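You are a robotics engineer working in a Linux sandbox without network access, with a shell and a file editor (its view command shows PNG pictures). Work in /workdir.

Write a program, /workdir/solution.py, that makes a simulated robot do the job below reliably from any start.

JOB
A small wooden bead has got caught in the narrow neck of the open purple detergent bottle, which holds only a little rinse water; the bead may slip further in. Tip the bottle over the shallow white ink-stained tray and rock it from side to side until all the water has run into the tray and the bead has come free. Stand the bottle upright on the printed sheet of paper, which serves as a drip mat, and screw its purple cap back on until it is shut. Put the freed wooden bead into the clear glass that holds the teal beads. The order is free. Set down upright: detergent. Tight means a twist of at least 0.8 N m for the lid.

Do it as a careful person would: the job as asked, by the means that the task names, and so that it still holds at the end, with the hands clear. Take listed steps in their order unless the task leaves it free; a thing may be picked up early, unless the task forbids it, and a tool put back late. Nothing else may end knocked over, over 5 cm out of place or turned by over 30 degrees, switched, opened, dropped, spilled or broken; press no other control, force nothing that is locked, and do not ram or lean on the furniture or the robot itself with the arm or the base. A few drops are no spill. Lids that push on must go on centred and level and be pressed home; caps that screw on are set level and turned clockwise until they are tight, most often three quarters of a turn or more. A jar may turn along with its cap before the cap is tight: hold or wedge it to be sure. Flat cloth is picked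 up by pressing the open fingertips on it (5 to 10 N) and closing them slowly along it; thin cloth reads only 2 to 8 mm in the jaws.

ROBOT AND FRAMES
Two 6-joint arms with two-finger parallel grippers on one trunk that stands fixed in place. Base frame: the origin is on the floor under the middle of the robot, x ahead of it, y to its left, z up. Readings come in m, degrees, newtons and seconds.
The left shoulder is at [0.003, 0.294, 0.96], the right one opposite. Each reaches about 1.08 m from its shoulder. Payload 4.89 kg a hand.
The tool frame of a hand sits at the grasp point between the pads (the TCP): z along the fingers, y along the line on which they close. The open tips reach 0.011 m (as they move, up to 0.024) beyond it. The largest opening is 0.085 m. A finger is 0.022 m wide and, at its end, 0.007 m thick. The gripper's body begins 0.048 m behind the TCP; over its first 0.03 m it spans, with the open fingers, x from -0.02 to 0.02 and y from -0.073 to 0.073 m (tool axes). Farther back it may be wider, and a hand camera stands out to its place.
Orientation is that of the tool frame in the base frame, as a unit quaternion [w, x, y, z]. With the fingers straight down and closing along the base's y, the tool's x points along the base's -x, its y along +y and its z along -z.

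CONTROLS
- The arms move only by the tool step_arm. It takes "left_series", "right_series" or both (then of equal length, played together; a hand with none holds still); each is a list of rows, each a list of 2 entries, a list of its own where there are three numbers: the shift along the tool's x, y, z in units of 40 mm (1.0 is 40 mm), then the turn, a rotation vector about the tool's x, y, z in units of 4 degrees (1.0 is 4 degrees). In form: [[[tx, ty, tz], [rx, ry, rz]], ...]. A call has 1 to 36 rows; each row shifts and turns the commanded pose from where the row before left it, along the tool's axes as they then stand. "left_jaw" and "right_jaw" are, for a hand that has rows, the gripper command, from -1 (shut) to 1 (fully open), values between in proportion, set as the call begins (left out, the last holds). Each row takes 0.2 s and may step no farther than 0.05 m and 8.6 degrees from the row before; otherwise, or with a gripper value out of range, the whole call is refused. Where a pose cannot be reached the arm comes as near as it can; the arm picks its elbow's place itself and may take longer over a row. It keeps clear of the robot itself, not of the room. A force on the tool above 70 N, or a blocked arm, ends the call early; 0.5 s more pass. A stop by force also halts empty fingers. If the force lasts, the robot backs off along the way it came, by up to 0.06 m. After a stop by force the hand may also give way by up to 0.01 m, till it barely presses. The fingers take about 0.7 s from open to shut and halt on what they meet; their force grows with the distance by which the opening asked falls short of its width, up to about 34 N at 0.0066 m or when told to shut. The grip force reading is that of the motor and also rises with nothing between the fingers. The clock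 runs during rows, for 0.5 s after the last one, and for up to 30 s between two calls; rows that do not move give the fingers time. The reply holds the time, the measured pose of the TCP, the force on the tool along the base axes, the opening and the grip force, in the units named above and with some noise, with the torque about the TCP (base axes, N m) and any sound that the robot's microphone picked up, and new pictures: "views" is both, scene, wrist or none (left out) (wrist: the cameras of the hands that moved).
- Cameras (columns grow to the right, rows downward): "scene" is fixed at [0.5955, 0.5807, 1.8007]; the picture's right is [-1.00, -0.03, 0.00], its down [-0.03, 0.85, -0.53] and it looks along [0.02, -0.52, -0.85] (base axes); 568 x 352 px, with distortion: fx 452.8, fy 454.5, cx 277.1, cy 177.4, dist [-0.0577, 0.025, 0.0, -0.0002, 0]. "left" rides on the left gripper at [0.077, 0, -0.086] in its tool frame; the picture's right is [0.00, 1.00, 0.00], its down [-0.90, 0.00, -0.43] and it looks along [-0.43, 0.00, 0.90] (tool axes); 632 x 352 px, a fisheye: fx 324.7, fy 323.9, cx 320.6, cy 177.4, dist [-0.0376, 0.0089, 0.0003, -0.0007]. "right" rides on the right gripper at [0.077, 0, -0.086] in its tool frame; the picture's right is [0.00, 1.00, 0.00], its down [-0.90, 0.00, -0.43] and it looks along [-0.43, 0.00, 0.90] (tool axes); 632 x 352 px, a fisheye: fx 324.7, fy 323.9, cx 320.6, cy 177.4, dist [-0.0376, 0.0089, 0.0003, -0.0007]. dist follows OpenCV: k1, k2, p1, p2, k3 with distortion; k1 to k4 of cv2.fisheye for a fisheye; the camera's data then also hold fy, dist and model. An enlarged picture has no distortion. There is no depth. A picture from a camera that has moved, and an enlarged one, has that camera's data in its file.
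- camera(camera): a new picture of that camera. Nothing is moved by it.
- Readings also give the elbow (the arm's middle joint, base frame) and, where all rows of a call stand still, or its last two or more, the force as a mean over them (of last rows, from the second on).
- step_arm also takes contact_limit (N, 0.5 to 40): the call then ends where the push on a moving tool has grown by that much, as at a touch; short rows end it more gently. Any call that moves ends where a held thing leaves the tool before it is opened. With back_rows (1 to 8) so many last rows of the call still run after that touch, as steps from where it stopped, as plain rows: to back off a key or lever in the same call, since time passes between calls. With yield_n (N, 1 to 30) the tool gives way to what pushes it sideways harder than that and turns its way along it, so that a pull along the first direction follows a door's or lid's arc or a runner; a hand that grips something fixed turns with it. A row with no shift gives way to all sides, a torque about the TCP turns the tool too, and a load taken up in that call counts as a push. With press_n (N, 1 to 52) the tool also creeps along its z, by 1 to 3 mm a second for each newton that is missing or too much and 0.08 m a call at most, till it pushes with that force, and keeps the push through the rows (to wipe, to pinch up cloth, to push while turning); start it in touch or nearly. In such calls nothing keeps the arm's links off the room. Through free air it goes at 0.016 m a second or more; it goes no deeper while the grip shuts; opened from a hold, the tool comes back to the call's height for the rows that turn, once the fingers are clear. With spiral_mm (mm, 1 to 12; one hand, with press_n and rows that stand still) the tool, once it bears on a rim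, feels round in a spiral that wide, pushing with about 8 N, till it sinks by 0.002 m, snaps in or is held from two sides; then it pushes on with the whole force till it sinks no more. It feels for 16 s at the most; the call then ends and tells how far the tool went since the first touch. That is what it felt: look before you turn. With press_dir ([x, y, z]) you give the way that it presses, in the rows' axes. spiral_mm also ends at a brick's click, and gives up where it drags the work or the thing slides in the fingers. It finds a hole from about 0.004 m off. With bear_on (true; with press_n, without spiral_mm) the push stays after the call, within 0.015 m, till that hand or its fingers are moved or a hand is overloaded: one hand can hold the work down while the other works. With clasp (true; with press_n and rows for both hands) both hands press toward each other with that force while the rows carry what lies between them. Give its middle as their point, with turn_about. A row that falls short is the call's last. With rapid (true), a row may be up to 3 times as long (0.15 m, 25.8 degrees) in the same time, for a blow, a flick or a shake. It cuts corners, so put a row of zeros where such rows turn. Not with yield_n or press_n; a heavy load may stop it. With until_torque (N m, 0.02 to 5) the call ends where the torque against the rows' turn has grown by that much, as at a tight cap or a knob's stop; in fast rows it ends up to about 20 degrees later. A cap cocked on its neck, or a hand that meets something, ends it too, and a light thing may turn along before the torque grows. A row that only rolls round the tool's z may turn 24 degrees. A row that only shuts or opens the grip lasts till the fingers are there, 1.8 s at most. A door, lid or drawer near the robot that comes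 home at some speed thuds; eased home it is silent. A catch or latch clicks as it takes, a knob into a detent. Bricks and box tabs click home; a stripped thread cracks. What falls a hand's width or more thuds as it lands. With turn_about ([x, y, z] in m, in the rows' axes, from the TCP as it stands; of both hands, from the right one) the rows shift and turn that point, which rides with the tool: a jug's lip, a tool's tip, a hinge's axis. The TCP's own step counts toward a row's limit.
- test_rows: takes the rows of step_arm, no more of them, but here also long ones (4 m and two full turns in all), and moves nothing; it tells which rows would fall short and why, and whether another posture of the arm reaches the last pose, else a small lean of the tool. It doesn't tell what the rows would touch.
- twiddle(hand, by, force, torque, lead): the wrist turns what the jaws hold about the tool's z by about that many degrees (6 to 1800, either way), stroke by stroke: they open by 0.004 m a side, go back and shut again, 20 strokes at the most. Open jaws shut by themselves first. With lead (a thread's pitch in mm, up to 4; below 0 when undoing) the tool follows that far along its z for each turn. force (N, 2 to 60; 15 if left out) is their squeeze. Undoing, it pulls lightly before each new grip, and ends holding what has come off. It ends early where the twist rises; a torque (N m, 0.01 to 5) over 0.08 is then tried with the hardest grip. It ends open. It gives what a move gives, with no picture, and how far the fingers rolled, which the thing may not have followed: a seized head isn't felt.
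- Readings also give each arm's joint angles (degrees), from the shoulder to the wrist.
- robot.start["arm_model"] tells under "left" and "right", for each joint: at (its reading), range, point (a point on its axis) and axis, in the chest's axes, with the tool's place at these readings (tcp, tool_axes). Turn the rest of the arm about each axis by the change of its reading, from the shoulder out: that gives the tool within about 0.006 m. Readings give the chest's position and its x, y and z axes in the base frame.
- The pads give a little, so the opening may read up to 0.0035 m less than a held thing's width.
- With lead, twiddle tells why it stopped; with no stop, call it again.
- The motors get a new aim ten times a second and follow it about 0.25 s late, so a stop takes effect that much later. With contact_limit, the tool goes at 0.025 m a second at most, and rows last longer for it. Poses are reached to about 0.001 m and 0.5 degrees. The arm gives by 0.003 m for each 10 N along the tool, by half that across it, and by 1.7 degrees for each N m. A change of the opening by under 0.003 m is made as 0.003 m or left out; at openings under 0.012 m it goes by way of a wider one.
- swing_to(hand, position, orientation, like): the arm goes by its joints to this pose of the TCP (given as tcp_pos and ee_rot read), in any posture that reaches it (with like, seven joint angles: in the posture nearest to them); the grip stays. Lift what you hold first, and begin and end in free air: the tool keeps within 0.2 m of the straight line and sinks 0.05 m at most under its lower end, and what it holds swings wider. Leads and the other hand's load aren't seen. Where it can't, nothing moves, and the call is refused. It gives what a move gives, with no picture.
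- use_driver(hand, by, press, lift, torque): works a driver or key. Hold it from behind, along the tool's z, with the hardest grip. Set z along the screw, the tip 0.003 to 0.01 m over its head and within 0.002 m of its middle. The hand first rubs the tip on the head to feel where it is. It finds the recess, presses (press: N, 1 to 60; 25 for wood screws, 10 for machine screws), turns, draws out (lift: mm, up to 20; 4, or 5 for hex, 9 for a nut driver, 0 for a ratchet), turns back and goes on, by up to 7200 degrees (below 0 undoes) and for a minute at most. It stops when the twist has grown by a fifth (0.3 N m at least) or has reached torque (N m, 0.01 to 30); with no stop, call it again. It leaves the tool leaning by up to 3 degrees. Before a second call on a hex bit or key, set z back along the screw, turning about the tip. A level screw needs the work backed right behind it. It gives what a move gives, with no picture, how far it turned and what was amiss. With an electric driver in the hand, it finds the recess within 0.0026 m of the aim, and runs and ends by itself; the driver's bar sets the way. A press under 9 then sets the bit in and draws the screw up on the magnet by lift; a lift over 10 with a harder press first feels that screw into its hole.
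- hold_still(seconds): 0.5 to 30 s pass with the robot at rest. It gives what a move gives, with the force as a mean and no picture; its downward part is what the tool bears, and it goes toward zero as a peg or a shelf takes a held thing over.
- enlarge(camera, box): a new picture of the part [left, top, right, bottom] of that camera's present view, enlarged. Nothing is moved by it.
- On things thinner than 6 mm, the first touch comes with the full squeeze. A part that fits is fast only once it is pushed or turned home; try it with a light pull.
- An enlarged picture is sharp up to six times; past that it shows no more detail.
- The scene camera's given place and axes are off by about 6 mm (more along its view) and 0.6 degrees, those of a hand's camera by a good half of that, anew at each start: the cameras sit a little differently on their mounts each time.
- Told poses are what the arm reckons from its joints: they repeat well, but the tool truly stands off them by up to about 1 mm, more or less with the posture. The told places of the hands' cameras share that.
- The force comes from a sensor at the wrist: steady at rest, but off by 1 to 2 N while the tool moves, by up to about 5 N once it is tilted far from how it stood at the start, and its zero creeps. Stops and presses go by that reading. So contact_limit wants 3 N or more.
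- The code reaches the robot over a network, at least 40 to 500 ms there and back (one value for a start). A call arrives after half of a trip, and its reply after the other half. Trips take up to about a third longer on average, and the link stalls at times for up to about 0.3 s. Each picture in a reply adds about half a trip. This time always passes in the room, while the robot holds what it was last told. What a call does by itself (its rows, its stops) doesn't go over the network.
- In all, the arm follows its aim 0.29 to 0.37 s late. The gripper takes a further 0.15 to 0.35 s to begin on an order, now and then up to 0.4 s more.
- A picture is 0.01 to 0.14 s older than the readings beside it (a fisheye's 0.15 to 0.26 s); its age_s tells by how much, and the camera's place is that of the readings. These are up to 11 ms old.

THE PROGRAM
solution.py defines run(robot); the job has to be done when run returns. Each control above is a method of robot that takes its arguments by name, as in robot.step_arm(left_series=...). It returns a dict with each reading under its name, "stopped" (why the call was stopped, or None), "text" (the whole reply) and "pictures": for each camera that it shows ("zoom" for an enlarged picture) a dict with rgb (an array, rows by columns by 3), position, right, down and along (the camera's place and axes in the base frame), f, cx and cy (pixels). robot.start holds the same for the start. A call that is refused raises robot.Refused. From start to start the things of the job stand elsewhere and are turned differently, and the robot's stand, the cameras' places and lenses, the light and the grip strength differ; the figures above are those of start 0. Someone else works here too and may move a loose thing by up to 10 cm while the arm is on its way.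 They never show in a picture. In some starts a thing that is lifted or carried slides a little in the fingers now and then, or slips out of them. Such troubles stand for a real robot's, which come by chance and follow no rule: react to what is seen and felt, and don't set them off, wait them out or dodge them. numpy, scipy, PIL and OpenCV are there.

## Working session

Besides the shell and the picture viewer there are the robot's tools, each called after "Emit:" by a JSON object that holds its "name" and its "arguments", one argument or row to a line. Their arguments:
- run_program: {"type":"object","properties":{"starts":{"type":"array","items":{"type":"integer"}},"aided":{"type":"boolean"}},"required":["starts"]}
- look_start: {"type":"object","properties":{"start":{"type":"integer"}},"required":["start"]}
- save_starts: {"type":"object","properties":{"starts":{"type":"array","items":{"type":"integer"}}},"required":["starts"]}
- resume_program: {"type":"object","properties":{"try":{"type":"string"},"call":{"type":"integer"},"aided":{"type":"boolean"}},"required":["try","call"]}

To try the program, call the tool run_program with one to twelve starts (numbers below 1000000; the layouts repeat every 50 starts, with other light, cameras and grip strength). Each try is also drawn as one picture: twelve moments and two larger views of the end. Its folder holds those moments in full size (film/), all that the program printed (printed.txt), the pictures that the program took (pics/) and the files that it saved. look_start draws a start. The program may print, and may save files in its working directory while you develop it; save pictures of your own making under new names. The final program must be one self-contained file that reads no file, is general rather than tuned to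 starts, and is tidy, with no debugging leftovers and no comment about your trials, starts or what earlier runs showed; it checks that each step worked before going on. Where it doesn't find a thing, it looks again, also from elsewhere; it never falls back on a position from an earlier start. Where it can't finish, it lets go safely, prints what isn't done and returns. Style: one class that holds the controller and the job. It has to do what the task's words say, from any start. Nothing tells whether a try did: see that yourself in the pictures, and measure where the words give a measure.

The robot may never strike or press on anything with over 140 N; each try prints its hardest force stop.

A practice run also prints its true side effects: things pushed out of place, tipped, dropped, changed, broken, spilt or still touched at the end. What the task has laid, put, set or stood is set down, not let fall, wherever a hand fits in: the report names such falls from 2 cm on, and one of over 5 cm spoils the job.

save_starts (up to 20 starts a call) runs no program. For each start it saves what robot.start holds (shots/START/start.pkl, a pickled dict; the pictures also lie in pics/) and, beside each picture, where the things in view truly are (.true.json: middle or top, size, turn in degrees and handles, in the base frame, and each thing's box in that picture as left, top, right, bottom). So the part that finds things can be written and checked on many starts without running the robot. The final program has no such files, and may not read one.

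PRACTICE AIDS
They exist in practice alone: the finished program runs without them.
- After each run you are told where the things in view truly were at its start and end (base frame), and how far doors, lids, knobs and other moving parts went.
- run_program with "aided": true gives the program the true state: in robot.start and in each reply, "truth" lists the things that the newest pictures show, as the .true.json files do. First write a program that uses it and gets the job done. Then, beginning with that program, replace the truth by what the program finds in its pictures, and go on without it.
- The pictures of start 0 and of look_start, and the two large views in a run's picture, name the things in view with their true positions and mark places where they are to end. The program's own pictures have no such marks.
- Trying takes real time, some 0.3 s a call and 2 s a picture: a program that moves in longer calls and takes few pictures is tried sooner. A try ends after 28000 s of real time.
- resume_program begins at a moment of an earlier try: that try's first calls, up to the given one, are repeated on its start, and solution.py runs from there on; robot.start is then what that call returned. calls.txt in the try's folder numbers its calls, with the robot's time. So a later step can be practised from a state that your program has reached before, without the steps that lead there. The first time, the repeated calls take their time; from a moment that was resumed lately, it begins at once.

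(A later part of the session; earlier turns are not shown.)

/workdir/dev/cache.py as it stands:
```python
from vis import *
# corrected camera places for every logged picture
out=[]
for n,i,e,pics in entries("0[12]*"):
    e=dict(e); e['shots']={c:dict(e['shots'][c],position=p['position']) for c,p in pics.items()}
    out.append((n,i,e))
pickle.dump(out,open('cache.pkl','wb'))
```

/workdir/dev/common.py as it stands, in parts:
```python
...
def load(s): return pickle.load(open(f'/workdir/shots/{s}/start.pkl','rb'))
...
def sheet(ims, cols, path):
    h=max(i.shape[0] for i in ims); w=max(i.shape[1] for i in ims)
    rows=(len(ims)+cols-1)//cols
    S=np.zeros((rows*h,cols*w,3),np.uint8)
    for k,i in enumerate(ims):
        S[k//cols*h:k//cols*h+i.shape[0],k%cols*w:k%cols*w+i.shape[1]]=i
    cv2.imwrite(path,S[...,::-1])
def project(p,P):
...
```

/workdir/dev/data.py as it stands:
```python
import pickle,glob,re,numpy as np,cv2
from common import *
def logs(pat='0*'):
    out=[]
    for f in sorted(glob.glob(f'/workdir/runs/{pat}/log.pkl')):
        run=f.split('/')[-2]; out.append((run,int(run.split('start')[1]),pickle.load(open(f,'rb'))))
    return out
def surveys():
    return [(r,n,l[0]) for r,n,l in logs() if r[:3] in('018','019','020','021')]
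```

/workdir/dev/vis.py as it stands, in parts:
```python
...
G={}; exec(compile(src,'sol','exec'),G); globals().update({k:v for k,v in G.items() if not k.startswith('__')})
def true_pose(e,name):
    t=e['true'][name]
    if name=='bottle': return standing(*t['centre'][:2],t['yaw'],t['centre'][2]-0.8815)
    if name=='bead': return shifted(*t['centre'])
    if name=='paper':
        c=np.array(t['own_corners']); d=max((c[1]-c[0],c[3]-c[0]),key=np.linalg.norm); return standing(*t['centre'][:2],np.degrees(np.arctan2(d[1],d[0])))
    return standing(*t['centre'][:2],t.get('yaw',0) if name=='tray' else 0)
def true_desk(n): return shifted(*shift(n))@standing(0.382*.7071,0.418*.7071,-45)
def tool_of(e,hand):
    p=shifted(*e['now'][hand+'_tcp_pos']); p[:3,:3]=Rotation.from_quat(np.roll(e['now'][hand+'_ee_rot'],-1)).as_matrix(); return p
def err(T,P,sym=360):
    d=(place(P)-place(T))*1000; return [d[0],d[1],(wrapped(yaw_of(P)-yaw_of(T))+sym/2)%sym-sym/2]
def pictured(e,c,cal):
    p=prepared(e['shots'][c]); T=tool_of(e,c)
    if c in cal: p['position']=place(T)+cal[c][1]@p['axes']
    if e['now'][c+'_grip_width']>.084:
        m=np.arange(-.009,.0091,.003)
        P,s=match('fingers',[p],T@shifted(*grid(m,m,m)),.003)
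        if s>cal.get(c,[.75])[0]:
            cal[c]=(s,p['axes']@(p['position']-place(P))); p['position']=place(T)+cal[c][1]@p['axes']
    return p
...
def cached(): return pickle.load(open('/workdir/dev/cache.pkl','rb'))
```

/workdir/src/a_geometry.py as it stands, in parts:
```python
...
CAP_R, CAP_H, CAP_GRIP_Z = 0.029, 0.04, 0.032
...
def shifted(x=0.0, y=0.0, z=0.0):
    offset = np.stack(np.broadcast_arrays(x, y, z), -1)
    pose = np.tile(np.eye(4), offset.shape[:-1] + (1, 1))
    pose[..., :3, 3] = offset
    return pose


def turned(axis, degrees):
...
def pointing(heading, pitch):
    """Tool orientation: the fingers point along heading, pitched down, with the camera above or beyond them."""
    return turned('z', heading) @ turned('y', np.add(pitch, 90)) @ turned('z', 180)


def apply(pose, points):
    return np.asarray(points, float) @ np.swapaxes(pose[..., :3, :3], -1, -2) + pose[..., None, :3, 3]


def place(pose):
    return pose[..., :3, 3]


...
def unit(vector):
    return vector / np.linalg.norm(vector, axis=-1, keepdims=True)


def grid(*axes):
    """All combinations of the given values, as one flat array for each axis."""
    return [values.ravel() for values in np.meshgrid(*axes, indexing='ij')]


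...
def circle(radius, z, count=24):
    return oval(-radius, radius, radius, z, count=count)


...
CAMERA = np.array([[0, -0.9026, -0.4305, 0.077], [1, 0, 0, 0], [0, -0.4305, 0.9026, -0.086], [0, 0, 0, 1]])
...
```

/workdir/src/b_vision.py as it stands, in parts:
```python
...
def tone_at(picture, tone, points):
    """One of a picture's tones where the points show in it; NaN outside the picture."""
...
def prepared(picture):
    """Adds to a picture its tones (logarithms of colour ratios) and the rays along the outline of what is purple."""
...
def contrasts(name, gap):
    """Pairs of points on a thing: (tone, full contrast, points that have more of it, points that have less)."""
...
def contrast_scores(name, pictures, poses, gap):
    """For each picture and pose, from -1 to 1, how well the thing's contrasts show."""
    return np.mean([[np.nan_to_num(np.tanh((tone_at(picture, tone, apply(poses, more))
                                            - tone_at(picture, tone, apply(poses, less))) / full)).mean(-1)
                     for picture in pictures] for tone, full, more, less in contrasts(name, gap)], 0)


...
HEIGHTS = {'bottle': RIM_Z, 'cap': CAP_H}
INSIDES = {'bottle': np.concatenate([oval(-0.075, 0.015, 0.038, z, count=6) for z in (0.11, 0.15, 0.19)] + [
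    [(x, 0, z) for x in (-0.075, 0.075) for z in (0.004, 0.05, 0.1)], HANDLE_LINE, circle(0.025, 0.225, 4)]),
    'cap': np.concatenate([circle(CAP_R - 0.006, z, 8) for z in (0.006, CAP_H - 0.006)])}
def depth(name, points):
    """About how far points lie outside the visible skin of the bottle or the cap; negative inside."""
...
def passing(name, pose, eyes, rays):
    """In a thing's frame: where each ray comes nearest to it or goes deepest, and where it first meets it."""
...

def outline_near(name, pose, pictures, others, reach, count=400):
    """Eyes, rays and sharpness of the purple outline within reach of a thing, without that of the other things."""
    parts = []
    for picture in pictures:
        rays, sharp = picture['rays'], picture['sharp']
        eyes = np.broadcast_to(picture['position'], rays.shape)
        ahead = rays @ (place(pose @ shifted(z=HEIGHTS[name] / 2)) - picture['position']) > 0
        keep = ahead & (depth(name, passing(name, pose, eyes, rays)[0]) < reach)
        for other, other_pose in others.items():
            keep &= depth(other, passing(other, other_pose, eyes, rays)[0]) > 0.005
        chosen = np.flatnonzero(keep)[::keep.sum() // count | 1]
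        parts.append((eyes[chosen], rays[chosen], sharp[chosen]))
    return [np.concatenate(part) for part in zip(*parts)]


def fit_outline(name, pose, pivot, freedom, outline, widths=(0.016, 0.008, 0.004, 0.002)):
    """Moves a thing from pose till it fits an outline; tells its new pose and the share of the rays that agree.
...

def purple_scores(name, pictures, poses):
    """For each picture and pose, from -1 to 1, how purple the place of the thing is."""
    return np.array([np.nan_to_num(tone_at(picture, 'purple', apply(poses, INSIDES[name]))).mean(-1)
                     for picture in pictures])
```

```bash
cd /workdir/dev; python3 - <<'E'
s=open('../src/b_vision.py').read()
s=s.replace('''    return np.mean([[np.nan_to_num(np.tanh((tone_at(picture, tone, apply(poses, more))
                                            - tone_at(picture, tone, apply(poses, less))) / full)).mean(-1)
                     for picture in pictures] for tone, full, more, less in contrasts(name, gap)], 0)
''','''    scores = [[np.nan_to_num(np.tanh((tone_at(picture, tone, apply(poses, more))
                                      - tone_at(picture, tone, apply(poses, less))) / full)).mean(-1)
               for picture in pictures] for tone, full, more, less in contrasts(name, gap)]
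    return np.min(scores, 0) if name == 'fingers' else np.mean(scores, 0)
''')
i=s.index('def purple_scores')
s=s[:i]+'''def purple_scores(name, pictures, poses, others):
    """For each picture and pose, from -1 to 1, how purple the thing's place is; 0 where another explains it."""
    scores = np.array([np.nan_to_num(tone_at(picture, 'purple', apply(poses, INSIDES[name]))).mean(-1)
                       for picture in pictures])
    for picture, row in zip(pictures, scores):
        for other, other_pose in others.items():
            rays = unit(place(poses[row > 0] @ shifted(z=HEIGHTS[name] / 2)) - picture['position'])
            eyes = np.broadcast_to(picture['position'], rays.shape)
            row[row > 0] *= depth(other, passing(other, other_pose, eyes, rays)[0]) > 0.005
    return scores


def fit_purple(name, pictures, guesses, others, pivot=np.eye(4), freedom=(0.05, 0.05, 0, 0, 0, 30)):
    """The pose of the bottle or the cap that fits best, starting from some guesses, and its score."""
    outline = outline_near(name, guesses[0], pictures, others, 0.04, 200)
    pose, _ = max((fit_outline(name, guess, pivot, freedom, outline) for guess in guesses), key=lambda fit: fit[1])
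    pose, agreement = fit_outline(name, pose, pivot, freedom, outline_near(name, pose, pictures, others, 0.025, 400),
                                  (0.004, 0.002))
    return pose, agreement
'''
s=s.replace("reach, count=400):","reach, count):")
open('../src/b_vision.py','w').write(s)
s=open('vis.py').read().replace("cal.get(c,[.75])","cal.get(c,[.5])").replace("    if c in cal: p['position']=place(T)+cal[c][1]@p['axes']","    p['position']=place(T)+(cal[c][1] if c in cal else place(CAMERA)@CAMERA[:3,:3])@p['axes']")
open('vis.py','w').write(s)
E
time python3 cache.py; cat > ev13.py <<'E'
from vis import *
import time
np.set_printoptions(precision=2)
for n,i,e in cached():
    if i: continue
    t0=time.time()
    p=[prepared(p) for p in e['shots'].values()]; desk=true_desk(n); T=true_pose(e,'bottle')
    a,b=grid(np.arange(.04,1.15,.02),np.arange(.04,.44,.02))
    poses=desk@shifted(a,b)@turned('z',np.arange(0,360,45))[:,None]
    sc=purple_scores('bottle',p,poses.reshape(-1,4,4),{}).sum(0).reshape(8,-1)
    g=poses[np.arange(8),sc.argmax(1)][np.argsort(-sc.max(1))]
    P,s=fit_purple('bottle',p,g,{})
    F,s2=fit_purple('bottle',p,[P@turned('z',180)],{})
    a,b=grid(np.arange(.02,1.15,.01),np.arange(.02,.44,.01)); poses=desk@shifted(a,b)
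    sc=purple_scores('cap',p,poses,{'bottle':P})
    C,s3=fit_purple('cap',p,poses[[sc.sum(0).argmax()]],{'bottle':P})
    print(n,np.round(err(T,P),1),'%.2f flip %.2f'%(s,s2),purple_scores('bottle',p,P[None],{}).ravel(),'cap',np.round(err(true_pose(e,'cap'),C)[:2],1),'%.2f'%s3,sc[:,sc.sum(0).argmax()],'%.1f'%(time.time()-t0))
E
python3 ev13.py
```

```text
18 [ 0.20  4.30 -0.60] 0.70 flip 0.63 [0.91 1.00] cap [-2.50  3.00] 0.89 [0.44 0.83] 1.6
21 [-1.40  3.30 -1.00] 0.59 flip 0.40 [0.82 0.89] cap [-1.80  4.60] 0.87 [0.84 0.98] 1.6
3 [-0.50  1.20  2.90] 0.73 flip 0.54 [0.75 0.88] cap [-2.40  0.70] 0.85 [0.41 0.92] 1.7
7 [-0.50  2.60 -0.60] 0.71 flip 0.60 [0.84 0.84] cap [0.90 2.50] 0.67 [0.80 0.73] 1.6
1 [ 5.00 -1.50  1.10] 0.71 flip 0.51 [0.85 0.79] cap [ 2.80 -2.10] 0.95 [1.00 0.95] 1.4
10 [ 3.90  1.50 -1.40] 0.71 flip 0.44 [0.81 0.92] cap [0.90 2.60] 0.81 [0.90 1.00] 1.3
11 [-0.00  2.20  0.10] 0.80 flip 0.45 [0.94 0.84] cap [-1.30  1.40] 0.89 [0.94 0.97] 1.2
12 [ 0.40  2.70 -1.90] 0.61 flip 0.35 [0.92 0.80] cap [1.90 3.90] 0.66 [0.75 0.64] 1.3
13 [-0.70  1.80 -1.20] 0.63 flip 0.43 [0.94 0.96] cap [-0.90  3.10] 0.94 [0.98 0.85] 1.4
14 [0.00 0.80 1.80] 0.66 flip 0.53 [0.92 0.87] cap [-5.10 -2.20] 0.75 [0.81 0.73] 1.4
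15 [1.40 1.10 1.80] 0.70 flip 0.50 [0.79 0.88] cap [2.80 2.10] 0.80 [0.48 1.00] 1.0
2 [ 3.50 -0.80  0.60] 0.65 flip 0.45 [0.93 0.84] cap [3.10 4.20] 0.72 [0.73 0.91] 1.2
4 [-0.90  0.50  3.60] 0.53 flip 0.45 [0.93 0.84] cap [-1.60  2.90] 0.65 [0.99 0.78] 1.0
6 [ 5.30 -1.00 -0.00] 0.72 flip 0.51 [0.85 0.98] cap [ 2.50 -2.50] 0.89 [0.69 1.00] 1.1
8 [ 4.50  3.20 -0.60] 0.66 flip 0.48 [0.60 0.97] cap [-0.60  0.60] 0.93 [1.00 0.96] 1.1
9 [ 2.90  2.90 -1.80] 0.62 flip 0.65 [0.81 0.77] cap [5.10 0.20] 0.72 [0.76 0.85] 1.0
real	0m24.937s
user	0m23.567s
sys	0m1.242s
Traceback (most recent call last):
  File "/workdir/dev/ev13.py", line 17, in <module>
    print(n,np.round(err(T,P),1),'%.2f flip %.2f'%(s,s2),purple_scores('bottle',p,P[None],{}).ravel(),'cap',np.round(err(true_pose(e,'cap'),C)[:2],1),'%.2f'%s3,sc[:,sc.sum(0).argmax()],'%.1f'%(time.time()-t0))
                                                                                                                         ~~~~~~~~~^^^^^^^^^
  File "/workdir/dev/vis.py", line 5, in true_pose
    t=e['true'][name]
      ~~~~~~~~~^^^^^^
KeyError: 'cap'
```

```bash
cd /workdir/dev; sed -i "s/    if i: continue/    if i or 'cap' in e['true']: continue/; s/np.round(err(true_pose(e,'cap'),C)\[:2\],1)/((place(C)-shift(n))[:2]-(.686,-.021))*1000/" ev13.py; python3 ev13.py; cat > ev14.py <<'E'
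from vis import *
np.set_printoptions(precision=2)
for n,i,e in cached():
    if not i or e['name']!='bottle' or e['held']['right'] or e['held']['left']: continue
    p=[prepared(p) for p in e['shots'].values()]; T=true_pose(e,'bottle')
    o={'cap':true_pose(e,'cap')} if 'cap' in e['at'] else {'cap':T@shifted(z=.247)}
    P,s=fit_purple('bottle',p,[T@shifted(.005,.005)@turned('z',4)],o)
    F,s2=fit_purple('bottle',p,[T@turned('z',180)],o)
    print(n,i,''.join(c[0] for c in e['shots']),np.round(err(T,P),1),'%.2f flip %.2f'%(s,s2),end=' | ' if i<4 else '\n')
E
python3 ev14.py
```

```text
16 [2.60 0.40 1.10] 0.77 flip 0.36 [0.91 0.88] cap [1.53 0.00] 0.87 [0.96 1.00] 1.5
17 [ 2.30  4.90 -0.50] 0.69 flip 0.59 [0.85 0.97] cap [2.48 3.21] 0.95 [0.80 0.91] 1.5
19 [-3.70 -0.70 -1.60] 0.48 flip 0.29 [0.94 0.81] cap [-1.85  0.63] 0.60 [0.81 0.49] 1.6
20 [-8.90  2.60 -1.20] 0.48 flip 0.29 [0.99 0.82] cap [-5.81  6.44] 0.87 [0.99 1.00] 1.4
22 [1.30 6.00 1.40] 0.66 flip 0.44 [0.90 0.99] cap [-1.31  2.97] 0.94 [0.85 0.97] 1.4
23 [ 7.40  2.30 -1.90] 0.64 flip 0.54 [0.87 0.99] cap [ 1.64 -0.07] 0.94 [0.93 1.00] 1.3
24 [-0.50  2.20  1.20] 0.62 flip 0.45 [0.93 0.94] cap [-1.13 -1.72] 0.97 [1.00 1.00] 1.3
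25 [3.20 0.40 0.20] 0.71 flip 0.57 [0.93 1.00] cap [ 0.98 -1.93] 0.91 [1.00 1.00] 1.1
26 [-4.10  7.10  2.90] 0.63 flip 0.47 [0.75 0.84] cap [-3.68  6.59] 0.91 [0.79 1.00] 1.4
27 [ 0.10  1.00 -1.60] 0.69 flip 0.43 [0.83 0.80] cap [-2.12 -0.36] 0.90 [0.96 0.89] 1.2
28 [4.30 2.80 0.60] 0.68 flip 0.64 [0.94 0.95] cap [1.40 2.61] 0.91 [0.92 0.98] 1.0
29 [4.10 4.20 6.20] 0.48 flip 0.41 [0.91 0.89] cap [0.67 2.89] 0.94 [0.97 0.83] 1.1
30 [ 5.60  1.50 -0.20] 0.65 flip 0.46 [0.86 0.97] cap [4.40 0.35] 0.81 [0.68 0.97] 1.2
31 [ 1.50 -0.20  0.10] 0.63 flip 0.48 [0.76 0.91] cap [-0.48  0.38] 0.97 [0.69 1.00] 1.1
32 [0.70 1.40 1.20] 0.71 flip 0.47 [0.92 0.91] cap [-0.52  2.31] 1.00 [1.00 1.00] 1.0
33 [-2.80  0.70 -0.70] 0.60 flip 0.42 [0.89 1.00] cap [-1.98 -0.91] 0.82 [1.00 0.81] 1.2
34 [ 2.10  5.50 -0.70] 0.60 flip 0.45 [0.94 1.00] cap [0.41 4.38] 0.73 [0.70 0.93] 1.2
35 [2.00 3.10 0.30] 0.71 flip 0.45 [1.00 0.87] cap [-0.11  2.81] 0.99 [0.98 0.93] 1.1
36 [ 4.60 -0.80 -1.70] 0.67 flip 0.51 [0.82 0.98] cap [-0.00 -1.38] 0.82 [1.00 0.99] 1.1
37 [1.00 1.40 1.60] 0.69 flip 0.47 [0.84 0.96] cap [ 2.59 -1.66] 0.92 [0.62 1.00] 1.0
38 [ 3.00  4.90 -0.50] 0.81 flip 0.73 [0.92 0.81] cap [-1.21  4.53] 0.91 [0.50 0.98] 1.1
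39 [ 4.30  0.40 -0.30] 0.68 flip 0.44 [0.99 0.97] cap [1.81 0.66] 0.90 [0.77 1.00] 1.3
50 [-1.40  5.60  4.20] 0.64 flip 0.54 [0.92 1.00] cap [-0.38  1.74] 0.95 [0.94 0.92] 0.9
55 [2.30 2.90 0.20] 0.72 flip 0.46 [0.92 0.94] cap [-0.01  0.90] 0.98 [0.82 1.00] 1.2
18 1 rl [-0.70  0.90  0.80] 0.89 flip 0.64 | 18 9 rl [ 0.50  0.50 -0.30] 0.86 flip 0.61
21 1 lr [-0.90  1.80 -1.20] 0.74 flip 0.48 | 21 2 rl [ 0.30  2.00 -3.20] 0.73 flip 0.60 | 3 1 lr [ 2.70  3.80 -1.90] 0.83 flip 0.51 | 3 2 rl [-0.20  0.50  1.00] 0.87 flip 0.63 | 3 10 rl [-0.40 -1.10 -1.90] 0.79 flip 0.58
7 1 lr [-1.80 -1.70  0.00] 0.69 flip 0.51 | 7 2 rl [2.40 1.20 1.30] 0.74 flip 0.51 | 7 10 rl [-2.40  0.70  2.10] 0.66 flip 0.55
1 1 lr [-0.50 -2.80 -0.30] 0.60 flip 0.45 | 1 2 rl [ 1.40 -0.70  0.10] 0.77 flip 0.59 | 1 11 rl [-0.70 -0.50 -1.40] 0.71 flip 0.57
10 1 lr [-0.30 -2.20 -0.30] 0.80 flip 0.49 | 10 2 rl [ 1.20 -0.30 -1.50] 0.81 flip 0.61 | 10 11 rl [-0.50  1.30  1.20] 0.79 flip 0.60
11 1 lr [-1.20 -0.00  1.10] 0.76 flip 0.49 | 11 2 rl [-0.20  0.40  0.80] 0.86 flip 0.63 | 11 11 rl [ 0.00  0.60 -0.10] 0.78 flip 0.56
12 1 lr [-1.30  2.20  0.00] 0.57 flip 0.31 | 12 2 rl [ 1.50  0.80 -0.00] 0.81 flip 0.56 | 12 11 rl [-3.00 -0.70 -0.90] 0.73 flip 0.47
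13 1 lr [-3.00  2.20  2.10] 0.54 flip 0.46 | 13 2 rl [-1.90  0.40 -0.70] 0.74 flip 0.59 | 13 11 rl [3.10 1.50 0.40] 0.78 flip 0.59
14 1 lr [-0.40  0.60  1.90] 0.77 flip 0.41 | 14 2 rl [0.60 0.20 0.60] 0.88 flip 0.61 | 15 1 lr [-3.50 -4.30 -1.70] 0.72 flip 0.36 | 15 2 rl [2.00 0.50 1.00] 0.90 flip 0.69 | 15 11 rl [2.20 1.40 0.60] 0.74 flip 0.58
2 1 lr [ 1.10  1.30 -1.10] 0.66 flip 0.42 | 2 2 rl [-0.00 -0.30  0.10] 0.82 flip 0.57 | 2 11 rl [ 2.90  2.10 -0.20] 0.80 flip 0.60
4 1 lr [-2.30 -2.30 -0.70] 0.55 flip 0.32 | 4 2 rl [-1.20  0.20 -4.50] 0.66 flip 0.61 | 4 11 rl [-1.30  1.20 -2.00] 0.69 flip 0.57
6 1 lr [ 2.00 -4.10 -1.00] 0.70 flip 0.42 | 6 2 rl [ 2.20  0.20 -0.20] 0.84 flip 0.61 | 6 11 rl [-0.00 -1.20 -1.30] 0.80 flip 0.59
8 1 rl [ 0.10 -0.30  0.60] 0.88 flip 0.67 | 8 10 rl [1.40 1.30 0.60] 0.81 flip 0.65
9 1 lr [-1.60 -2.70 -2.10] 0.62 flip 0.41 | 9 2 rl [-1.10 -0.20  2.90] 0.76 flip 0.63 | 9 11 rl [-0.70  1.40  1.50] 0.65 flip 0.59
```

```bash
cd /workdir/dev; cat > ev15.py <<'E'
from vis import *
np.set_printoptions(precision=2); ims=[]
for n,i,e in cached():
    if not e['held']['left'] or e['held']['left'][0]!='cap' or 'left' not in e['shots']: continue
    p=[prepared(e['shots']['left'])]; B=true_pose(e,'bottle'); T=tool_of(e,'left'); grip=e['held']['left'][1]
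    grip=shifted(z=CAP_GRIP_Z)@pointing(0,90)
    C,s=fit_purple('cap',p,[T@np.linalg.inv(grip)],{'bottle':B},grip,(.006,.001,.006,2,8,0))
    t=e['true']['cap']; Ti=np.linalg.inv(T)
    print(n,i,'est',place(Ti@C@shifted(z=.02))*1000,'true',place(Ti@shifted(*t['centre']))*1000,'tilt %.1f %s'%(np.degrees(np.arccos(C[2,2])),t.get('tilt')),'%.2f'%s,'dist %.2f'%np.linalg.norm(place(C)-place(B@shifted(z=.28))))
    if len(ims)<6:
        im=p[0]['rgb'].copy()
        for z in(0,.04):
            for u in project(p[0],apply(C,circle(.027,z,40))): cv2.circle(im,tuple(u.round().astype(int).tolist()),1,(255,255,0),-1)
        ims.append(im)
sheet(ims,2,'/workdir/view/a.png')
E
python3 ev15.py
```

```text
18 6 est [ 2.77  0.11 12.16] true [ 0.06  0.01 11.40] tilt 20.1 21 1.00 dist 0.11
18 7 est [ 1.90  0.84 13.69] true [ 0.34  0.21 11.30] tilt 2.7 0 1.00 dist 0.03
3 7 est [ 2.61 -0.47 10.11] true [ 0.01 -0.30 12.32] tilt 20.9 21 1.00 dist 0.12
3 8 est [2.77 0.23 9.89] true [-0.23  0.43 12.90] tilt 0.5 0 0.93 dist 0.03
7 7 est [ 3.52 -0.29 12.85] true [ 0.26  0.28 11.80] tilt 0.7 0 1.00 dist 0.10
7 8 est [ 2.85  0.34 13.60] true [ 0.08 -0.60 12.10] tilt 1.0 0 1.00 dist 0.03
1 8 est [ 2.79  0.02 14.00] true [ 0.10 -0.41 13.27] tilt 22.5 22 0.95 dist 0.11
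1 9 est [ 4.20  0.25 14.73] true [ 0.49 -0.49 12.50] tilt 2.5 0 0.84 dist 0.03
10 8 est [ 2.92 -0.10 11.74] true [-0.09 -0.21 12.72] tilt 20.1 22 1.00 dist 0.11
10 9 est [ 3.07  0.14 11.87] true [-0.39 -0.38 12.20] tilt 2.6 0 0.85 dist 0.03
11 8 est [ 2.04 -0.31 10.72] true [-1.24 -0.66 11.79] tilt 1.0 1 1.00 dist 0.10
11 9 est [ 2.53  0.26 11.74] true [-0.67 -0.52 11.30] tilt 0.5 0 0.92 dist 0.03
12 8 est [ 2.92  0.26 12.81] true [-0.33  0.11 12.09] tilt 21.8 21 0.64 dist 0.12
12 9 est [ 4.22  0.32 12.42] true [-0.36 -0.46 12.00] tilt 1.8 1 0.86 dist 0.03
13 8 est [ 3.32 -0.44  9.82] true [-0.11 -0.15 11.20] tilt 22.4 22 0.98 dist 0.12
13 9 est [3.86 0.12 7.59] true [ 0.58  0.66 11.89] tilt 1.3 0 0.99 dist 0.03
14 8 est [ 2.30  0.42 13.02] true [-0.44 -0.22 12.60] tilt 20.1 22 0.96 dist 0.11
15 8 est [ 4.35 -0.41 11.52] true [ 1.09 -0.16 12.58] tilt 21.5 22 1.00 dist 0.11
15 9 est [ 3.95  0.44 12.08] true [ 0.72  0.17 12.10] tilt 3.0 0 1.00 dist 0.03
2 8 est [ 4.17  0.04 12.58] true [ 0.93 -0.70 12.61] tilt 3.2 1 0.85 dist 0.10
2 9 est [ 4.27  0.65 13.11] true [ 0.87 -0.02 11.80] tilt 0.7 1 1.00 dist 0.03
4 8 est [3.45 0.20 9.70] true [ 0.07 -0.25 13.10] tilt 2.3 1 0.53 dist 0.10
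4 9 est [ 3.65 -0.01  8.02] true [-0.54 -0.69 13.70] tilt 1.8 0 0.79 dist 0.03
6 8 est [ 4.53 -0.54 10.37] true [ 0.36 -0.45 11.50] tilt 22.0 21 0.95 dist 0.11
6 9 est [ 5.33 -0.05  8.78] true [ 0.46  0.24 11.30] tilt 3.6 0 0.96 dist 0.03
8 7 est [ 4.24 -0.03 11.77] true [ 0.51 -0.18 11.48] tilt 20.8 22 1.00 dist 0.11
8 8 est [ 2.35  0.47 14.18] true [-0.04  0.08 12.10] tilt 4.0 0 1.00 dist 0.03
9 8 est [ 1.26  0.42 13.51] true [-0.60  0.10 12.22] tilt 19.4 22 0.87 dist 0.11
9 9 est [ 3.19  0.15 12.64] true [-1.20 -0.34 12.20] tilt 3.0 0 0.56 dist 0.03
```

View /workdir/view/a.png

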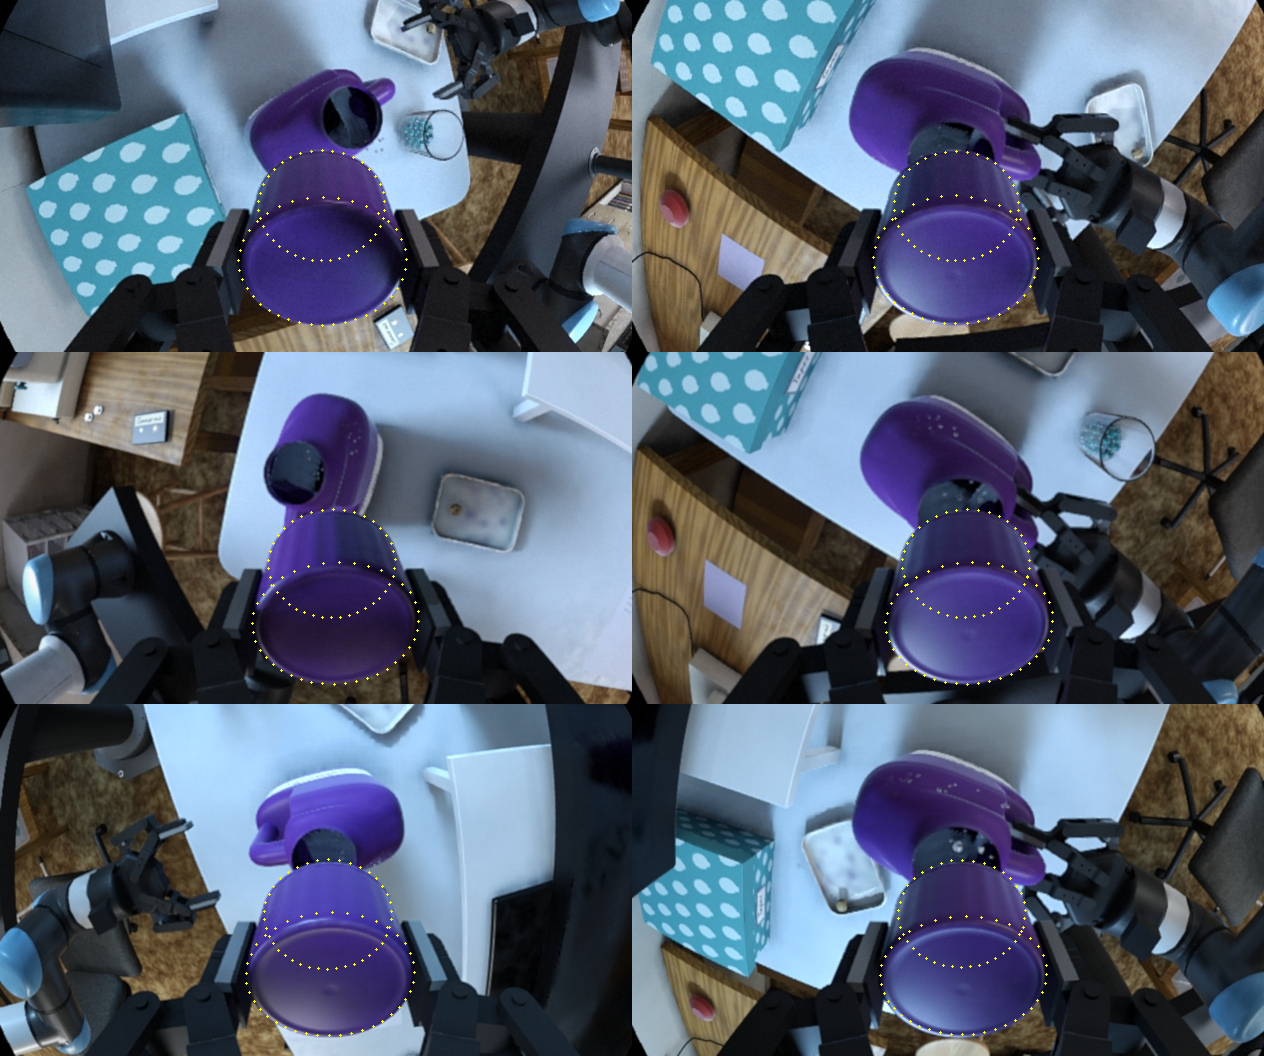

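```bash
cd /workdir/dev; cat > ev16.py <<'E'
from vis import *
np.set_printoptions(precision=2)
D=[]
for n,i,e in cached():
    if 'left' not in e['shots'] or not i: continue
    held=e['held']['left'] and e['held']['left'][0]=='cap'
    if held or e['name']=='cap': D.append((held,e,[prepared(e['shots']['left'])]))
old=G['depth']
for r,ch in((.027,0),(.028,0),(.028,.002),(.0285,.002),(.029,.003)):
    def dep(name,points):
        if name!='cap': return old(name,points)
        x,y,z=np.moveaxis(points,-1,0); s=np.hypot(x,y)-r; en=np.maximum(-z,z-.04)
        return np.maximum(np.maximum(s,en),(s+z-.04+ch)*.707)
    G['depth']=dep; H=[];S=[]
    for held,e,p in D:
        B=true_pose(e,'bottle'); T=tool_of(e,'left'); t=e['true']['cap']; Ti=np.linalg.inv(T)
        if held:
            grip=shifted(z=CAP_GRIP_Z)@pointing(0,90)
            C,s=fit_purple('cap',p,[T@np.linalg.inv(grip)],{'bottle':B},grip,(.006,.001,.006,2,8,0))
            rv=Rotation.from_matrix((Ti@C@grip)[:3,:3]).as_rotvec(degrees=True)
            H.append([*(place(Ti@C@shifted(z=.02))-place(Ti@shifted(*t['centre'])))*1000,*rv[:2],s])
        else:
            C,s=fit_purple('cap',p,[true_pose(e,'cap')],{'bottle':B})
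            S.append([*(place(Ti@C@shifted(z=.02))-place(Ti@shifted(*t['centre'])))*1000,s])
    print(r,ch,'held',np.mean(H,0),np.std(H,0),'\n    stand',np.mean(S,0),np.std(S,0))
E
python3 ev16.py
```

```text
0.027 0 held [ 3.27  0.28 -0.27 -0.11 -0.18  0.90] [0.74 0.42 1.80 0.27 1.85 0.14] 
    stand [-1.43 -3.07 10.36  0.96] [16.21 16.40 58.23  0.17]
0.028 0 held [ 1.64  0.24  1.64 -0.09 -0.36  0.89] [0.74 0.38 2.06 0.25 1.71 0.15] 
    stand [-0.94 -3.16 10.31  0.94] [16.31 16.40 58.24  0.17]
0.028 0.002 held [ 1.50  0.26  0.30 -0.09 -0.13  0.87] [0.76 0.40 1.88 0.26 1.45 0.14] 
    stand [-1.55 -3.11 10.36  0.95] [16.19 16.40 58.23  0.17]
0.0285 0.002 held [ 0.80  0.23  1.15 -0.08 -0.26  0.86] [0.81 0.39 2.03 0.26 1.42 0.15] 
    stand [-1.24 -3.16 10.32  0.94] [16.24 16.40 58.23  0.17]
0.029 0.003 held [ 0.14  0.23  1.18 -0.08 -0.35  0.85] [0.94 0.40 2.03 0.27 1.23 0.16] 
    stand [-1.25 -3.18 10.30  0.91] [16.24 16.41 58.24  0.17]
```

```bash
cd /workdir/dev; sed -i 's/((.027,0),(.028,0),(.028,.002),(.0285,.002),(.029,.003))/((.027,0),(.0285,.003),(.029,.003),(.029,.004))/; s/np.mean(S,0),np.std(S,0))/np.median(S,0),np.percentile(np.abs(S),90,axis=0),np.sort(np.array(S)[:,3])[:4])/' ev16.py; python3 ev16.py
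```

```text
0.027 0 held [ 3.27  0.28 -0.27 -0.11 -0.18  0.90] [0.74 0.42 1.80 0.27 1.85 0.14] 
    stand [ 1.35 -0.18  0.00  1.00] [2.65 1.44 0.48 1.00] [0.00 0.89 0.95 0.96]
0.0285 0.003 held [ 0.70  0.25  0.43 -0.08 -0.20  0.86] [0.82 0.40 1.92 0.27 1.24 0.15] 
    stand [ 1.21 -0.06  0.01  0.99] [2.62 1.97 0.56 1.00] [0.00 0.85 0.90 0.92]
0.029 0.003 held [ 0.14  0.23  1.18 -0.08 -0.35  0.85] [0.94 0.40 2.03 0.27 1.23 0.16] 
    stand [ 1.38 -0.37  0.01  0.95] [3.09 2.14 0.49 1.00] [0.00 0.79 0.81 0.85]
0.029 0.004 held [ 0.03  0.24  0.48 -0.08 -0.41  0.85] [0.93 0.40 1.92 0.28 1.09 0.16] 
    stand [ 1.15 -0.17  0.01  0.97] [2.61 2.10 0.45 1.00] [0.00 0.81 0.87 0.89]
```

```bash
cd /workdir/dev; cat ../runs/018_start21/printed.txt | cut -c1-400; sed -n 55,80p ../runs/018_start21/calls.txt | tr '\n' ';'; python3 - <<'E'
from vis import *
st=load(0); print([j['range'] for j in st['arm_model']['left']['joints']] if 'joints' in st['arm_model']['left'] else st['arm_model']['left'])
for r,n,l in logs('018_start21'):
    for e in l: print(e['name'],e['count'],e['now']['t'],np.array(e['now']['left_tcp_pos'])*100,e['now']['left_grip_width'],e['true'].get('cap',{}).get('centre'))
for n,i,e in cached():
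    if i and e['name']=='bottle' and list(e['shots'])==['left','right'] and not e['held']['right']:
        T=true_pose(e,'bottle'); P,s=fit_purple('bottle',[prepared(e['shots']['left'])],[T@shifted(.005,.005)@turned('z',4),T@turned('z',180)],{})
        print(n,np.array(err(T,P)),round(s,2),end=' ')
E
```

```text
  TEXT 15 ['stopped in row 13 (left hand): the force on the tool changed by as much as was asked; the commanded pose now l']
weight 76 [1.71, 1.72]
  MOVED 31 96 bottle right [-0.01  -0.     0.065] [-0.012 -0.003  0.064] tilt 70
bead [0.844, 0.145, 0.879] in tray [ 0.042 -0.006  0.139]
  MOVED 34 106 bottle right [-0.012 -0.003  0.064] [-0.01  -0.007  0.064] tilt 112
bead [0.805, 0.206, 0.753] in tray [-0.028 -0.023  0.013]
weight 141 [1.88, 1.87]
  MOVED 44 153 bottle right [-0.01  -0.007  0.064] [-0.014 -0.009  0.063] tilt 3
weight 157 [1.77, 1.73]
  MOVED 47 163 bottle right [-0.014 -0.009  0.063] [-0.019 -0.009  0.061] tilt 7
  TEXT 48 ['stopped in row 6 (right hand): the force on the tool changed by as much as was asked; the commanded pose now l']
  MOVED 49 168 bottle right [-0.019 -0.009  0.061] [-0.027 -0.016  0.051] tilt 0
weight 175 [-0.6, -0.55]
  TEXT 65 ['heard: thud', 'stopped in row 12 (left hand): the held thing left the tool; the commanded pose is now the measured one']
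  MOVED 65 210 cap left [ 0.    -0.     0.011] [-0.087  0.042  0.206] tilt 177
Traceback (most recent call last):
  File "solution.py", line 847, in run
    Job(robot).run()
    ~~~~~~~~~~~~~~^^
  File "solution.py", line 839, in run
    self.take_handle()
    ~~~~~~~~~~~~~~~~^^
  File "solution.py", line 600, in take_handle
    self.view_from('left', place(self.at['bottle'] @ shifted(z=0.15)), 0.36, 'bottle', 70,
    ~~~~~~~~~~~~~~^^^^^^^^^^^^^^^^^^^^^^^^^^^^^^^^^^^^^^^^^^^^^^^^^^^^^^^^^^^^^^^^^^^^^^^^
  File "solution.py", line 429, in view_from
    self.go_to_any(hand, poses[clear], cost[clear])
    ~~~~~~~~~~~~~~^^^^^^^^^^^^^^^^^^^^^^^^^^^^^^^^^
  File "solution.py", line 390, in go_to_any
    self.move(hand, path, 0.6 if self.held[hand] else 1.0)
    ~~~~~~~~~^^^^^^^^^^^^^^^^^^^^^^^^^^^^^^^^^^^^^^^^^^^^^
  File "solution.py", line 302, in move
    raise RuntimeError(f'the {hand} arm was stopped ({stopped})')
RuntimeError: the left arm was stopped (stopped in row 12 (left hand): the held thing left the tool; the commanded pose is now the measured one)
55 190.5 s step_arm;56 190.8 s camera;57 193.3 s step_arm;58 193.9 s camera;59 194.4 s camera;60 197.2 s step_arm;61 200.2 s step_arm;62 202.9 s step_arm;63 205.9 s step_arm;64 206.3 s camera;65 209.9 s step_arm;{'at': [24.29, -10.65, 0.0, 82.17, 71.51, 89.92, 24.54], 'range': [[-170.0, 170.0], [-95.0, 112.0], [0.0, 0.0], [2.0, 164.0], [-66.0, 273.0], [-170.0, 170.0], [-175.0, 175.0]], 'point': [[0.06, 0.42, 0.0], [0.0032, 0.2942, 0.0], [0.0032, 0.2942, 0.0], [-0.0145, 0.4459, 0.4177], [0.3244, 0.293, 0.542], [0.2722, 0.1773, 0.542], [0.3632, 0.136, 0.442]], 'axis': [[0.0, 0.0, -1.0], [0.4113, 0.9115, 0.0], [0.0, 0.0, 0.0], [0.4113, 0.9115, 0.0], [-0.4113, -0.9115, 0.0], [0.9115, -0.4113, 0.0], [0.0006, 0.0013, 1.0]], 'slides':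 [False, False, False, False, False, False, False], 'tcp': [0.3632, 0.1358, 0.2999], 'tool_axes': [[-1.0, -0.0044, 0.0006], [-0.0044, 1.0, -0.0013], [-0.0006, -0.0013, -1.0]]}
cap 4 7.0 [ 46.0  14.0 121.0] 0.0852 [0.686, -0.021, 0.76]
bottle 9 19.6 [ 77.6  -7.5 107.2] 0.0852 [0.686, -0.021, 0.76]
bottle 22 60.4 [ 81.3  -0.4 113.8] 0.0852 [0.686, -0.021, 0.76]
tray 32 96.0 [ 74.3  34.9 100.2] 0.0852 [0.686, -0.021, 0.76]
tray 36 112.5 [ 74.3  34.9 100.2] 0.0852 [0.686, -0.021, 0.76]
cap 56 190.5 [66.7  4.8 93.0] 0.0852 [0.686, -0.021, 0.76]
cap 59 193.3 [68.5 -2.1 86.2] 0.0852 [0.686, -0.021, 0.76]
21 [-0.1  1.0 -0.3] 0.94 3 [ 3.8  3.5 -1.8] 0.91 7 [-1.8 -2.2  0.1] 0.87 1 [-0.8 -1.7  1.0] 0.77 10 [-1.4 -3.5  1.7] 0.88 11 [-1.7  0.3 -0.3] 0.87 12 [-1.1 -2.9 -0.1] 0.88 13 [6.8 1.4 0.7] 0.82 14 [-0.1 -1.4  1.2] 0.83 15 [-2.6 -0.1 -0.6] 0.89 2 [-0.0  0.9 -0.6] 0.91 4 [-1.1 -3.5  0.3] 0.82 6 [ 1.3 -3.3 -1.1] 0.63 9 [-2.0 -0.6  0.1] 0.73 
```

```bash
cd /workdir/runs; grep -h -E "tight|cap seat" 01[589]*/printed.txt | cut -c1-90 | paste - - ; cat 019_start7/printed.txt 018_start7/printed.txt 019_start11/printed.txt 2>/dev/null | grep -E "bead" | cut -c1-140; grep -n camera 019_start11/calls.txt | tr '\n' ' '
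```

```text
cap seat 0.24930024598484124 [-0.8, -0.4, 1.3] [1.2, 0.9, 1.8]	cap seat 0.2497023529921536 [0.2, -0.8, 2.2] [2.3, 6.2, 6.5]
cap seat 0.24970486205912135 [0.7, -0.6, 1.4] [0.2, -1.9, 2.5]	cap seat 0.24949908971211998 [0.2, -0.9, 0.2] [1.4, -0.6, 0.9]
cap seat 0.24969954739428657 [0.5, -0.1, 1.1] [-2.1, -0.6, -2.1]	tight -100.2 1.07
cap seat 0.24930021457832752 [0.5, 0.3, 0.3] [-1.1, 2.2, -2.8]	tight -99.9 1.09
cap seat 0.24919786640848351 [-0.2, 0.2, 0.9] [1.4, -1.6, -0.5]	tight -98.7 1.0
cap seat 0.24940046324898069 [0.6, 0.0, -0.1] [2.1, -1.3, -4.3]	tight -103.4 1.03
cap seat 0.24930045108299892 [0.0, -0.5, 0.5] [-3.3, -2.8, -1.2]	tight -97.4 1.07
cap seat 0.24960002624108402 [0.0, -0.1, 1.2] [-1.3, 3.8, -4.7]	tight -100.3 1.09
cap seat 0.24940091886281512 [0.1, 0.5, 1.1] [-0.1, -1.4, -0.6]	tight -97.8 1.03
cap seat 0.25030016193029814 [0.1, -0.9, 0.4] [-3.4, -0.7, -1.8]	tight -97.8 1.01
cap seat 0.2502010651514509 [0.2, -0.5, 0.9] [1.5, 0.0, 2.1]	tight -97.9 1.0
cap seat 0.24920323994602056 [1.4, 0.4, 7.4] [1.0, -0.8, -1.6]	tight -101.8 1.04
cap seat 0.24970325764511736 [0.4, -0.4, 0.7] [1.9, 2.1, -0.4]	tight -100.8 1.07
bead [0.717, 0.393, 0.926] in tray [-0.039  0.01   0.186]
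bead [0.705, 0.411, 0.753] in tray [-0.053  0.026  0.013]
bead [0.705, 0.411, 0.753] in tray [-0.053  0.026  0.013]
bead [0.705 0.411 0.753] wall -0.004142909113496927
bead width 0.0
    self.move_bead()
  File "solution.py", line 802, in move_bead
bead [0.531, 0.15, 0.875] in tray [-0.039  0.01   0.135]
bead [0.533, 0.249, 0.753] in tray [ 0.049 -0.035  0.013]
bead [0.533, 0.249, 0.753] in tray [ 0.049 -0.035  0.013]
bead wall -0.0036 short 0.0118 width 0.0
bead [0.535, 0.246, 0.753] in tray [ 0.046 -0.037  0.013]
bead wall -0.0015 short 0.0118 width 0.0
bead [0.532, 0.25, 0.753] in tray [ 0.052 -0.035  0.013]
bead wall -0.0057 short 0.0119 width 0.0
bead [0.533, 0.25, 0.753] in tray [ 0.052 -0.035  0.013]
bead wall -0.0057 short 0.012 width 0.0
bead [0.536, 0.249, 0.753] in tray [ 0.052 -0.036  0.013]
bead wall -0.0058 short 0.012 width 0.0
bead [0.537, 0.247, 0.753] in tray [ 0.049 -0.036  0.013]
bead wall -0.0042 short 0.0119 width 0.0
    self.move_bead()
  File "solution.py", line 818, in move_bead
    self.take_bead()
  File "solution.py", line 815, in take_bead
    raise RuntimeError('could not pick up the bead')
RuntimeError: could not pick up the bead
3:3 6.5 s camera 4:4 6.8 s camera 8:8 15.8 s camera 9:9 16.1 s camera 22:22 58.2 s camera 23:23 58.5 s camera 31:31 88.4 s camera 32:32 88.7 s camera 36:36 104.0 s camera 37:37 104.2 s camera 44:44 138.2 s camera 45:45 138.5 s camera 53:53 167.7 s camera 55:55 170.0 s camera 56:56 170.2 s camera 61:61 180.6 s camera 65:65 196.6 s camera 66:66 196.8 s camera 74:74 230.7 s camera 86:86 259.8 s camera 87:87 260.0 s camera 88:88 260.3 s camera 96:96 286.1 s camera 97:97 286.4 s camera 101:101 298.8 s camera 103:103 303.1 s camera 111:111 317.9 s camera 113:113 320.2 s camera 121:121 335.1 s camera 123:123 337.9 s camera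 131:131 353.4 s camera 133:133 356.2 s camera 141:141 371.7 s camera 143:143 374.5 s camera 151:151 390.1 s camera 153:153 392.4 s camera 
```

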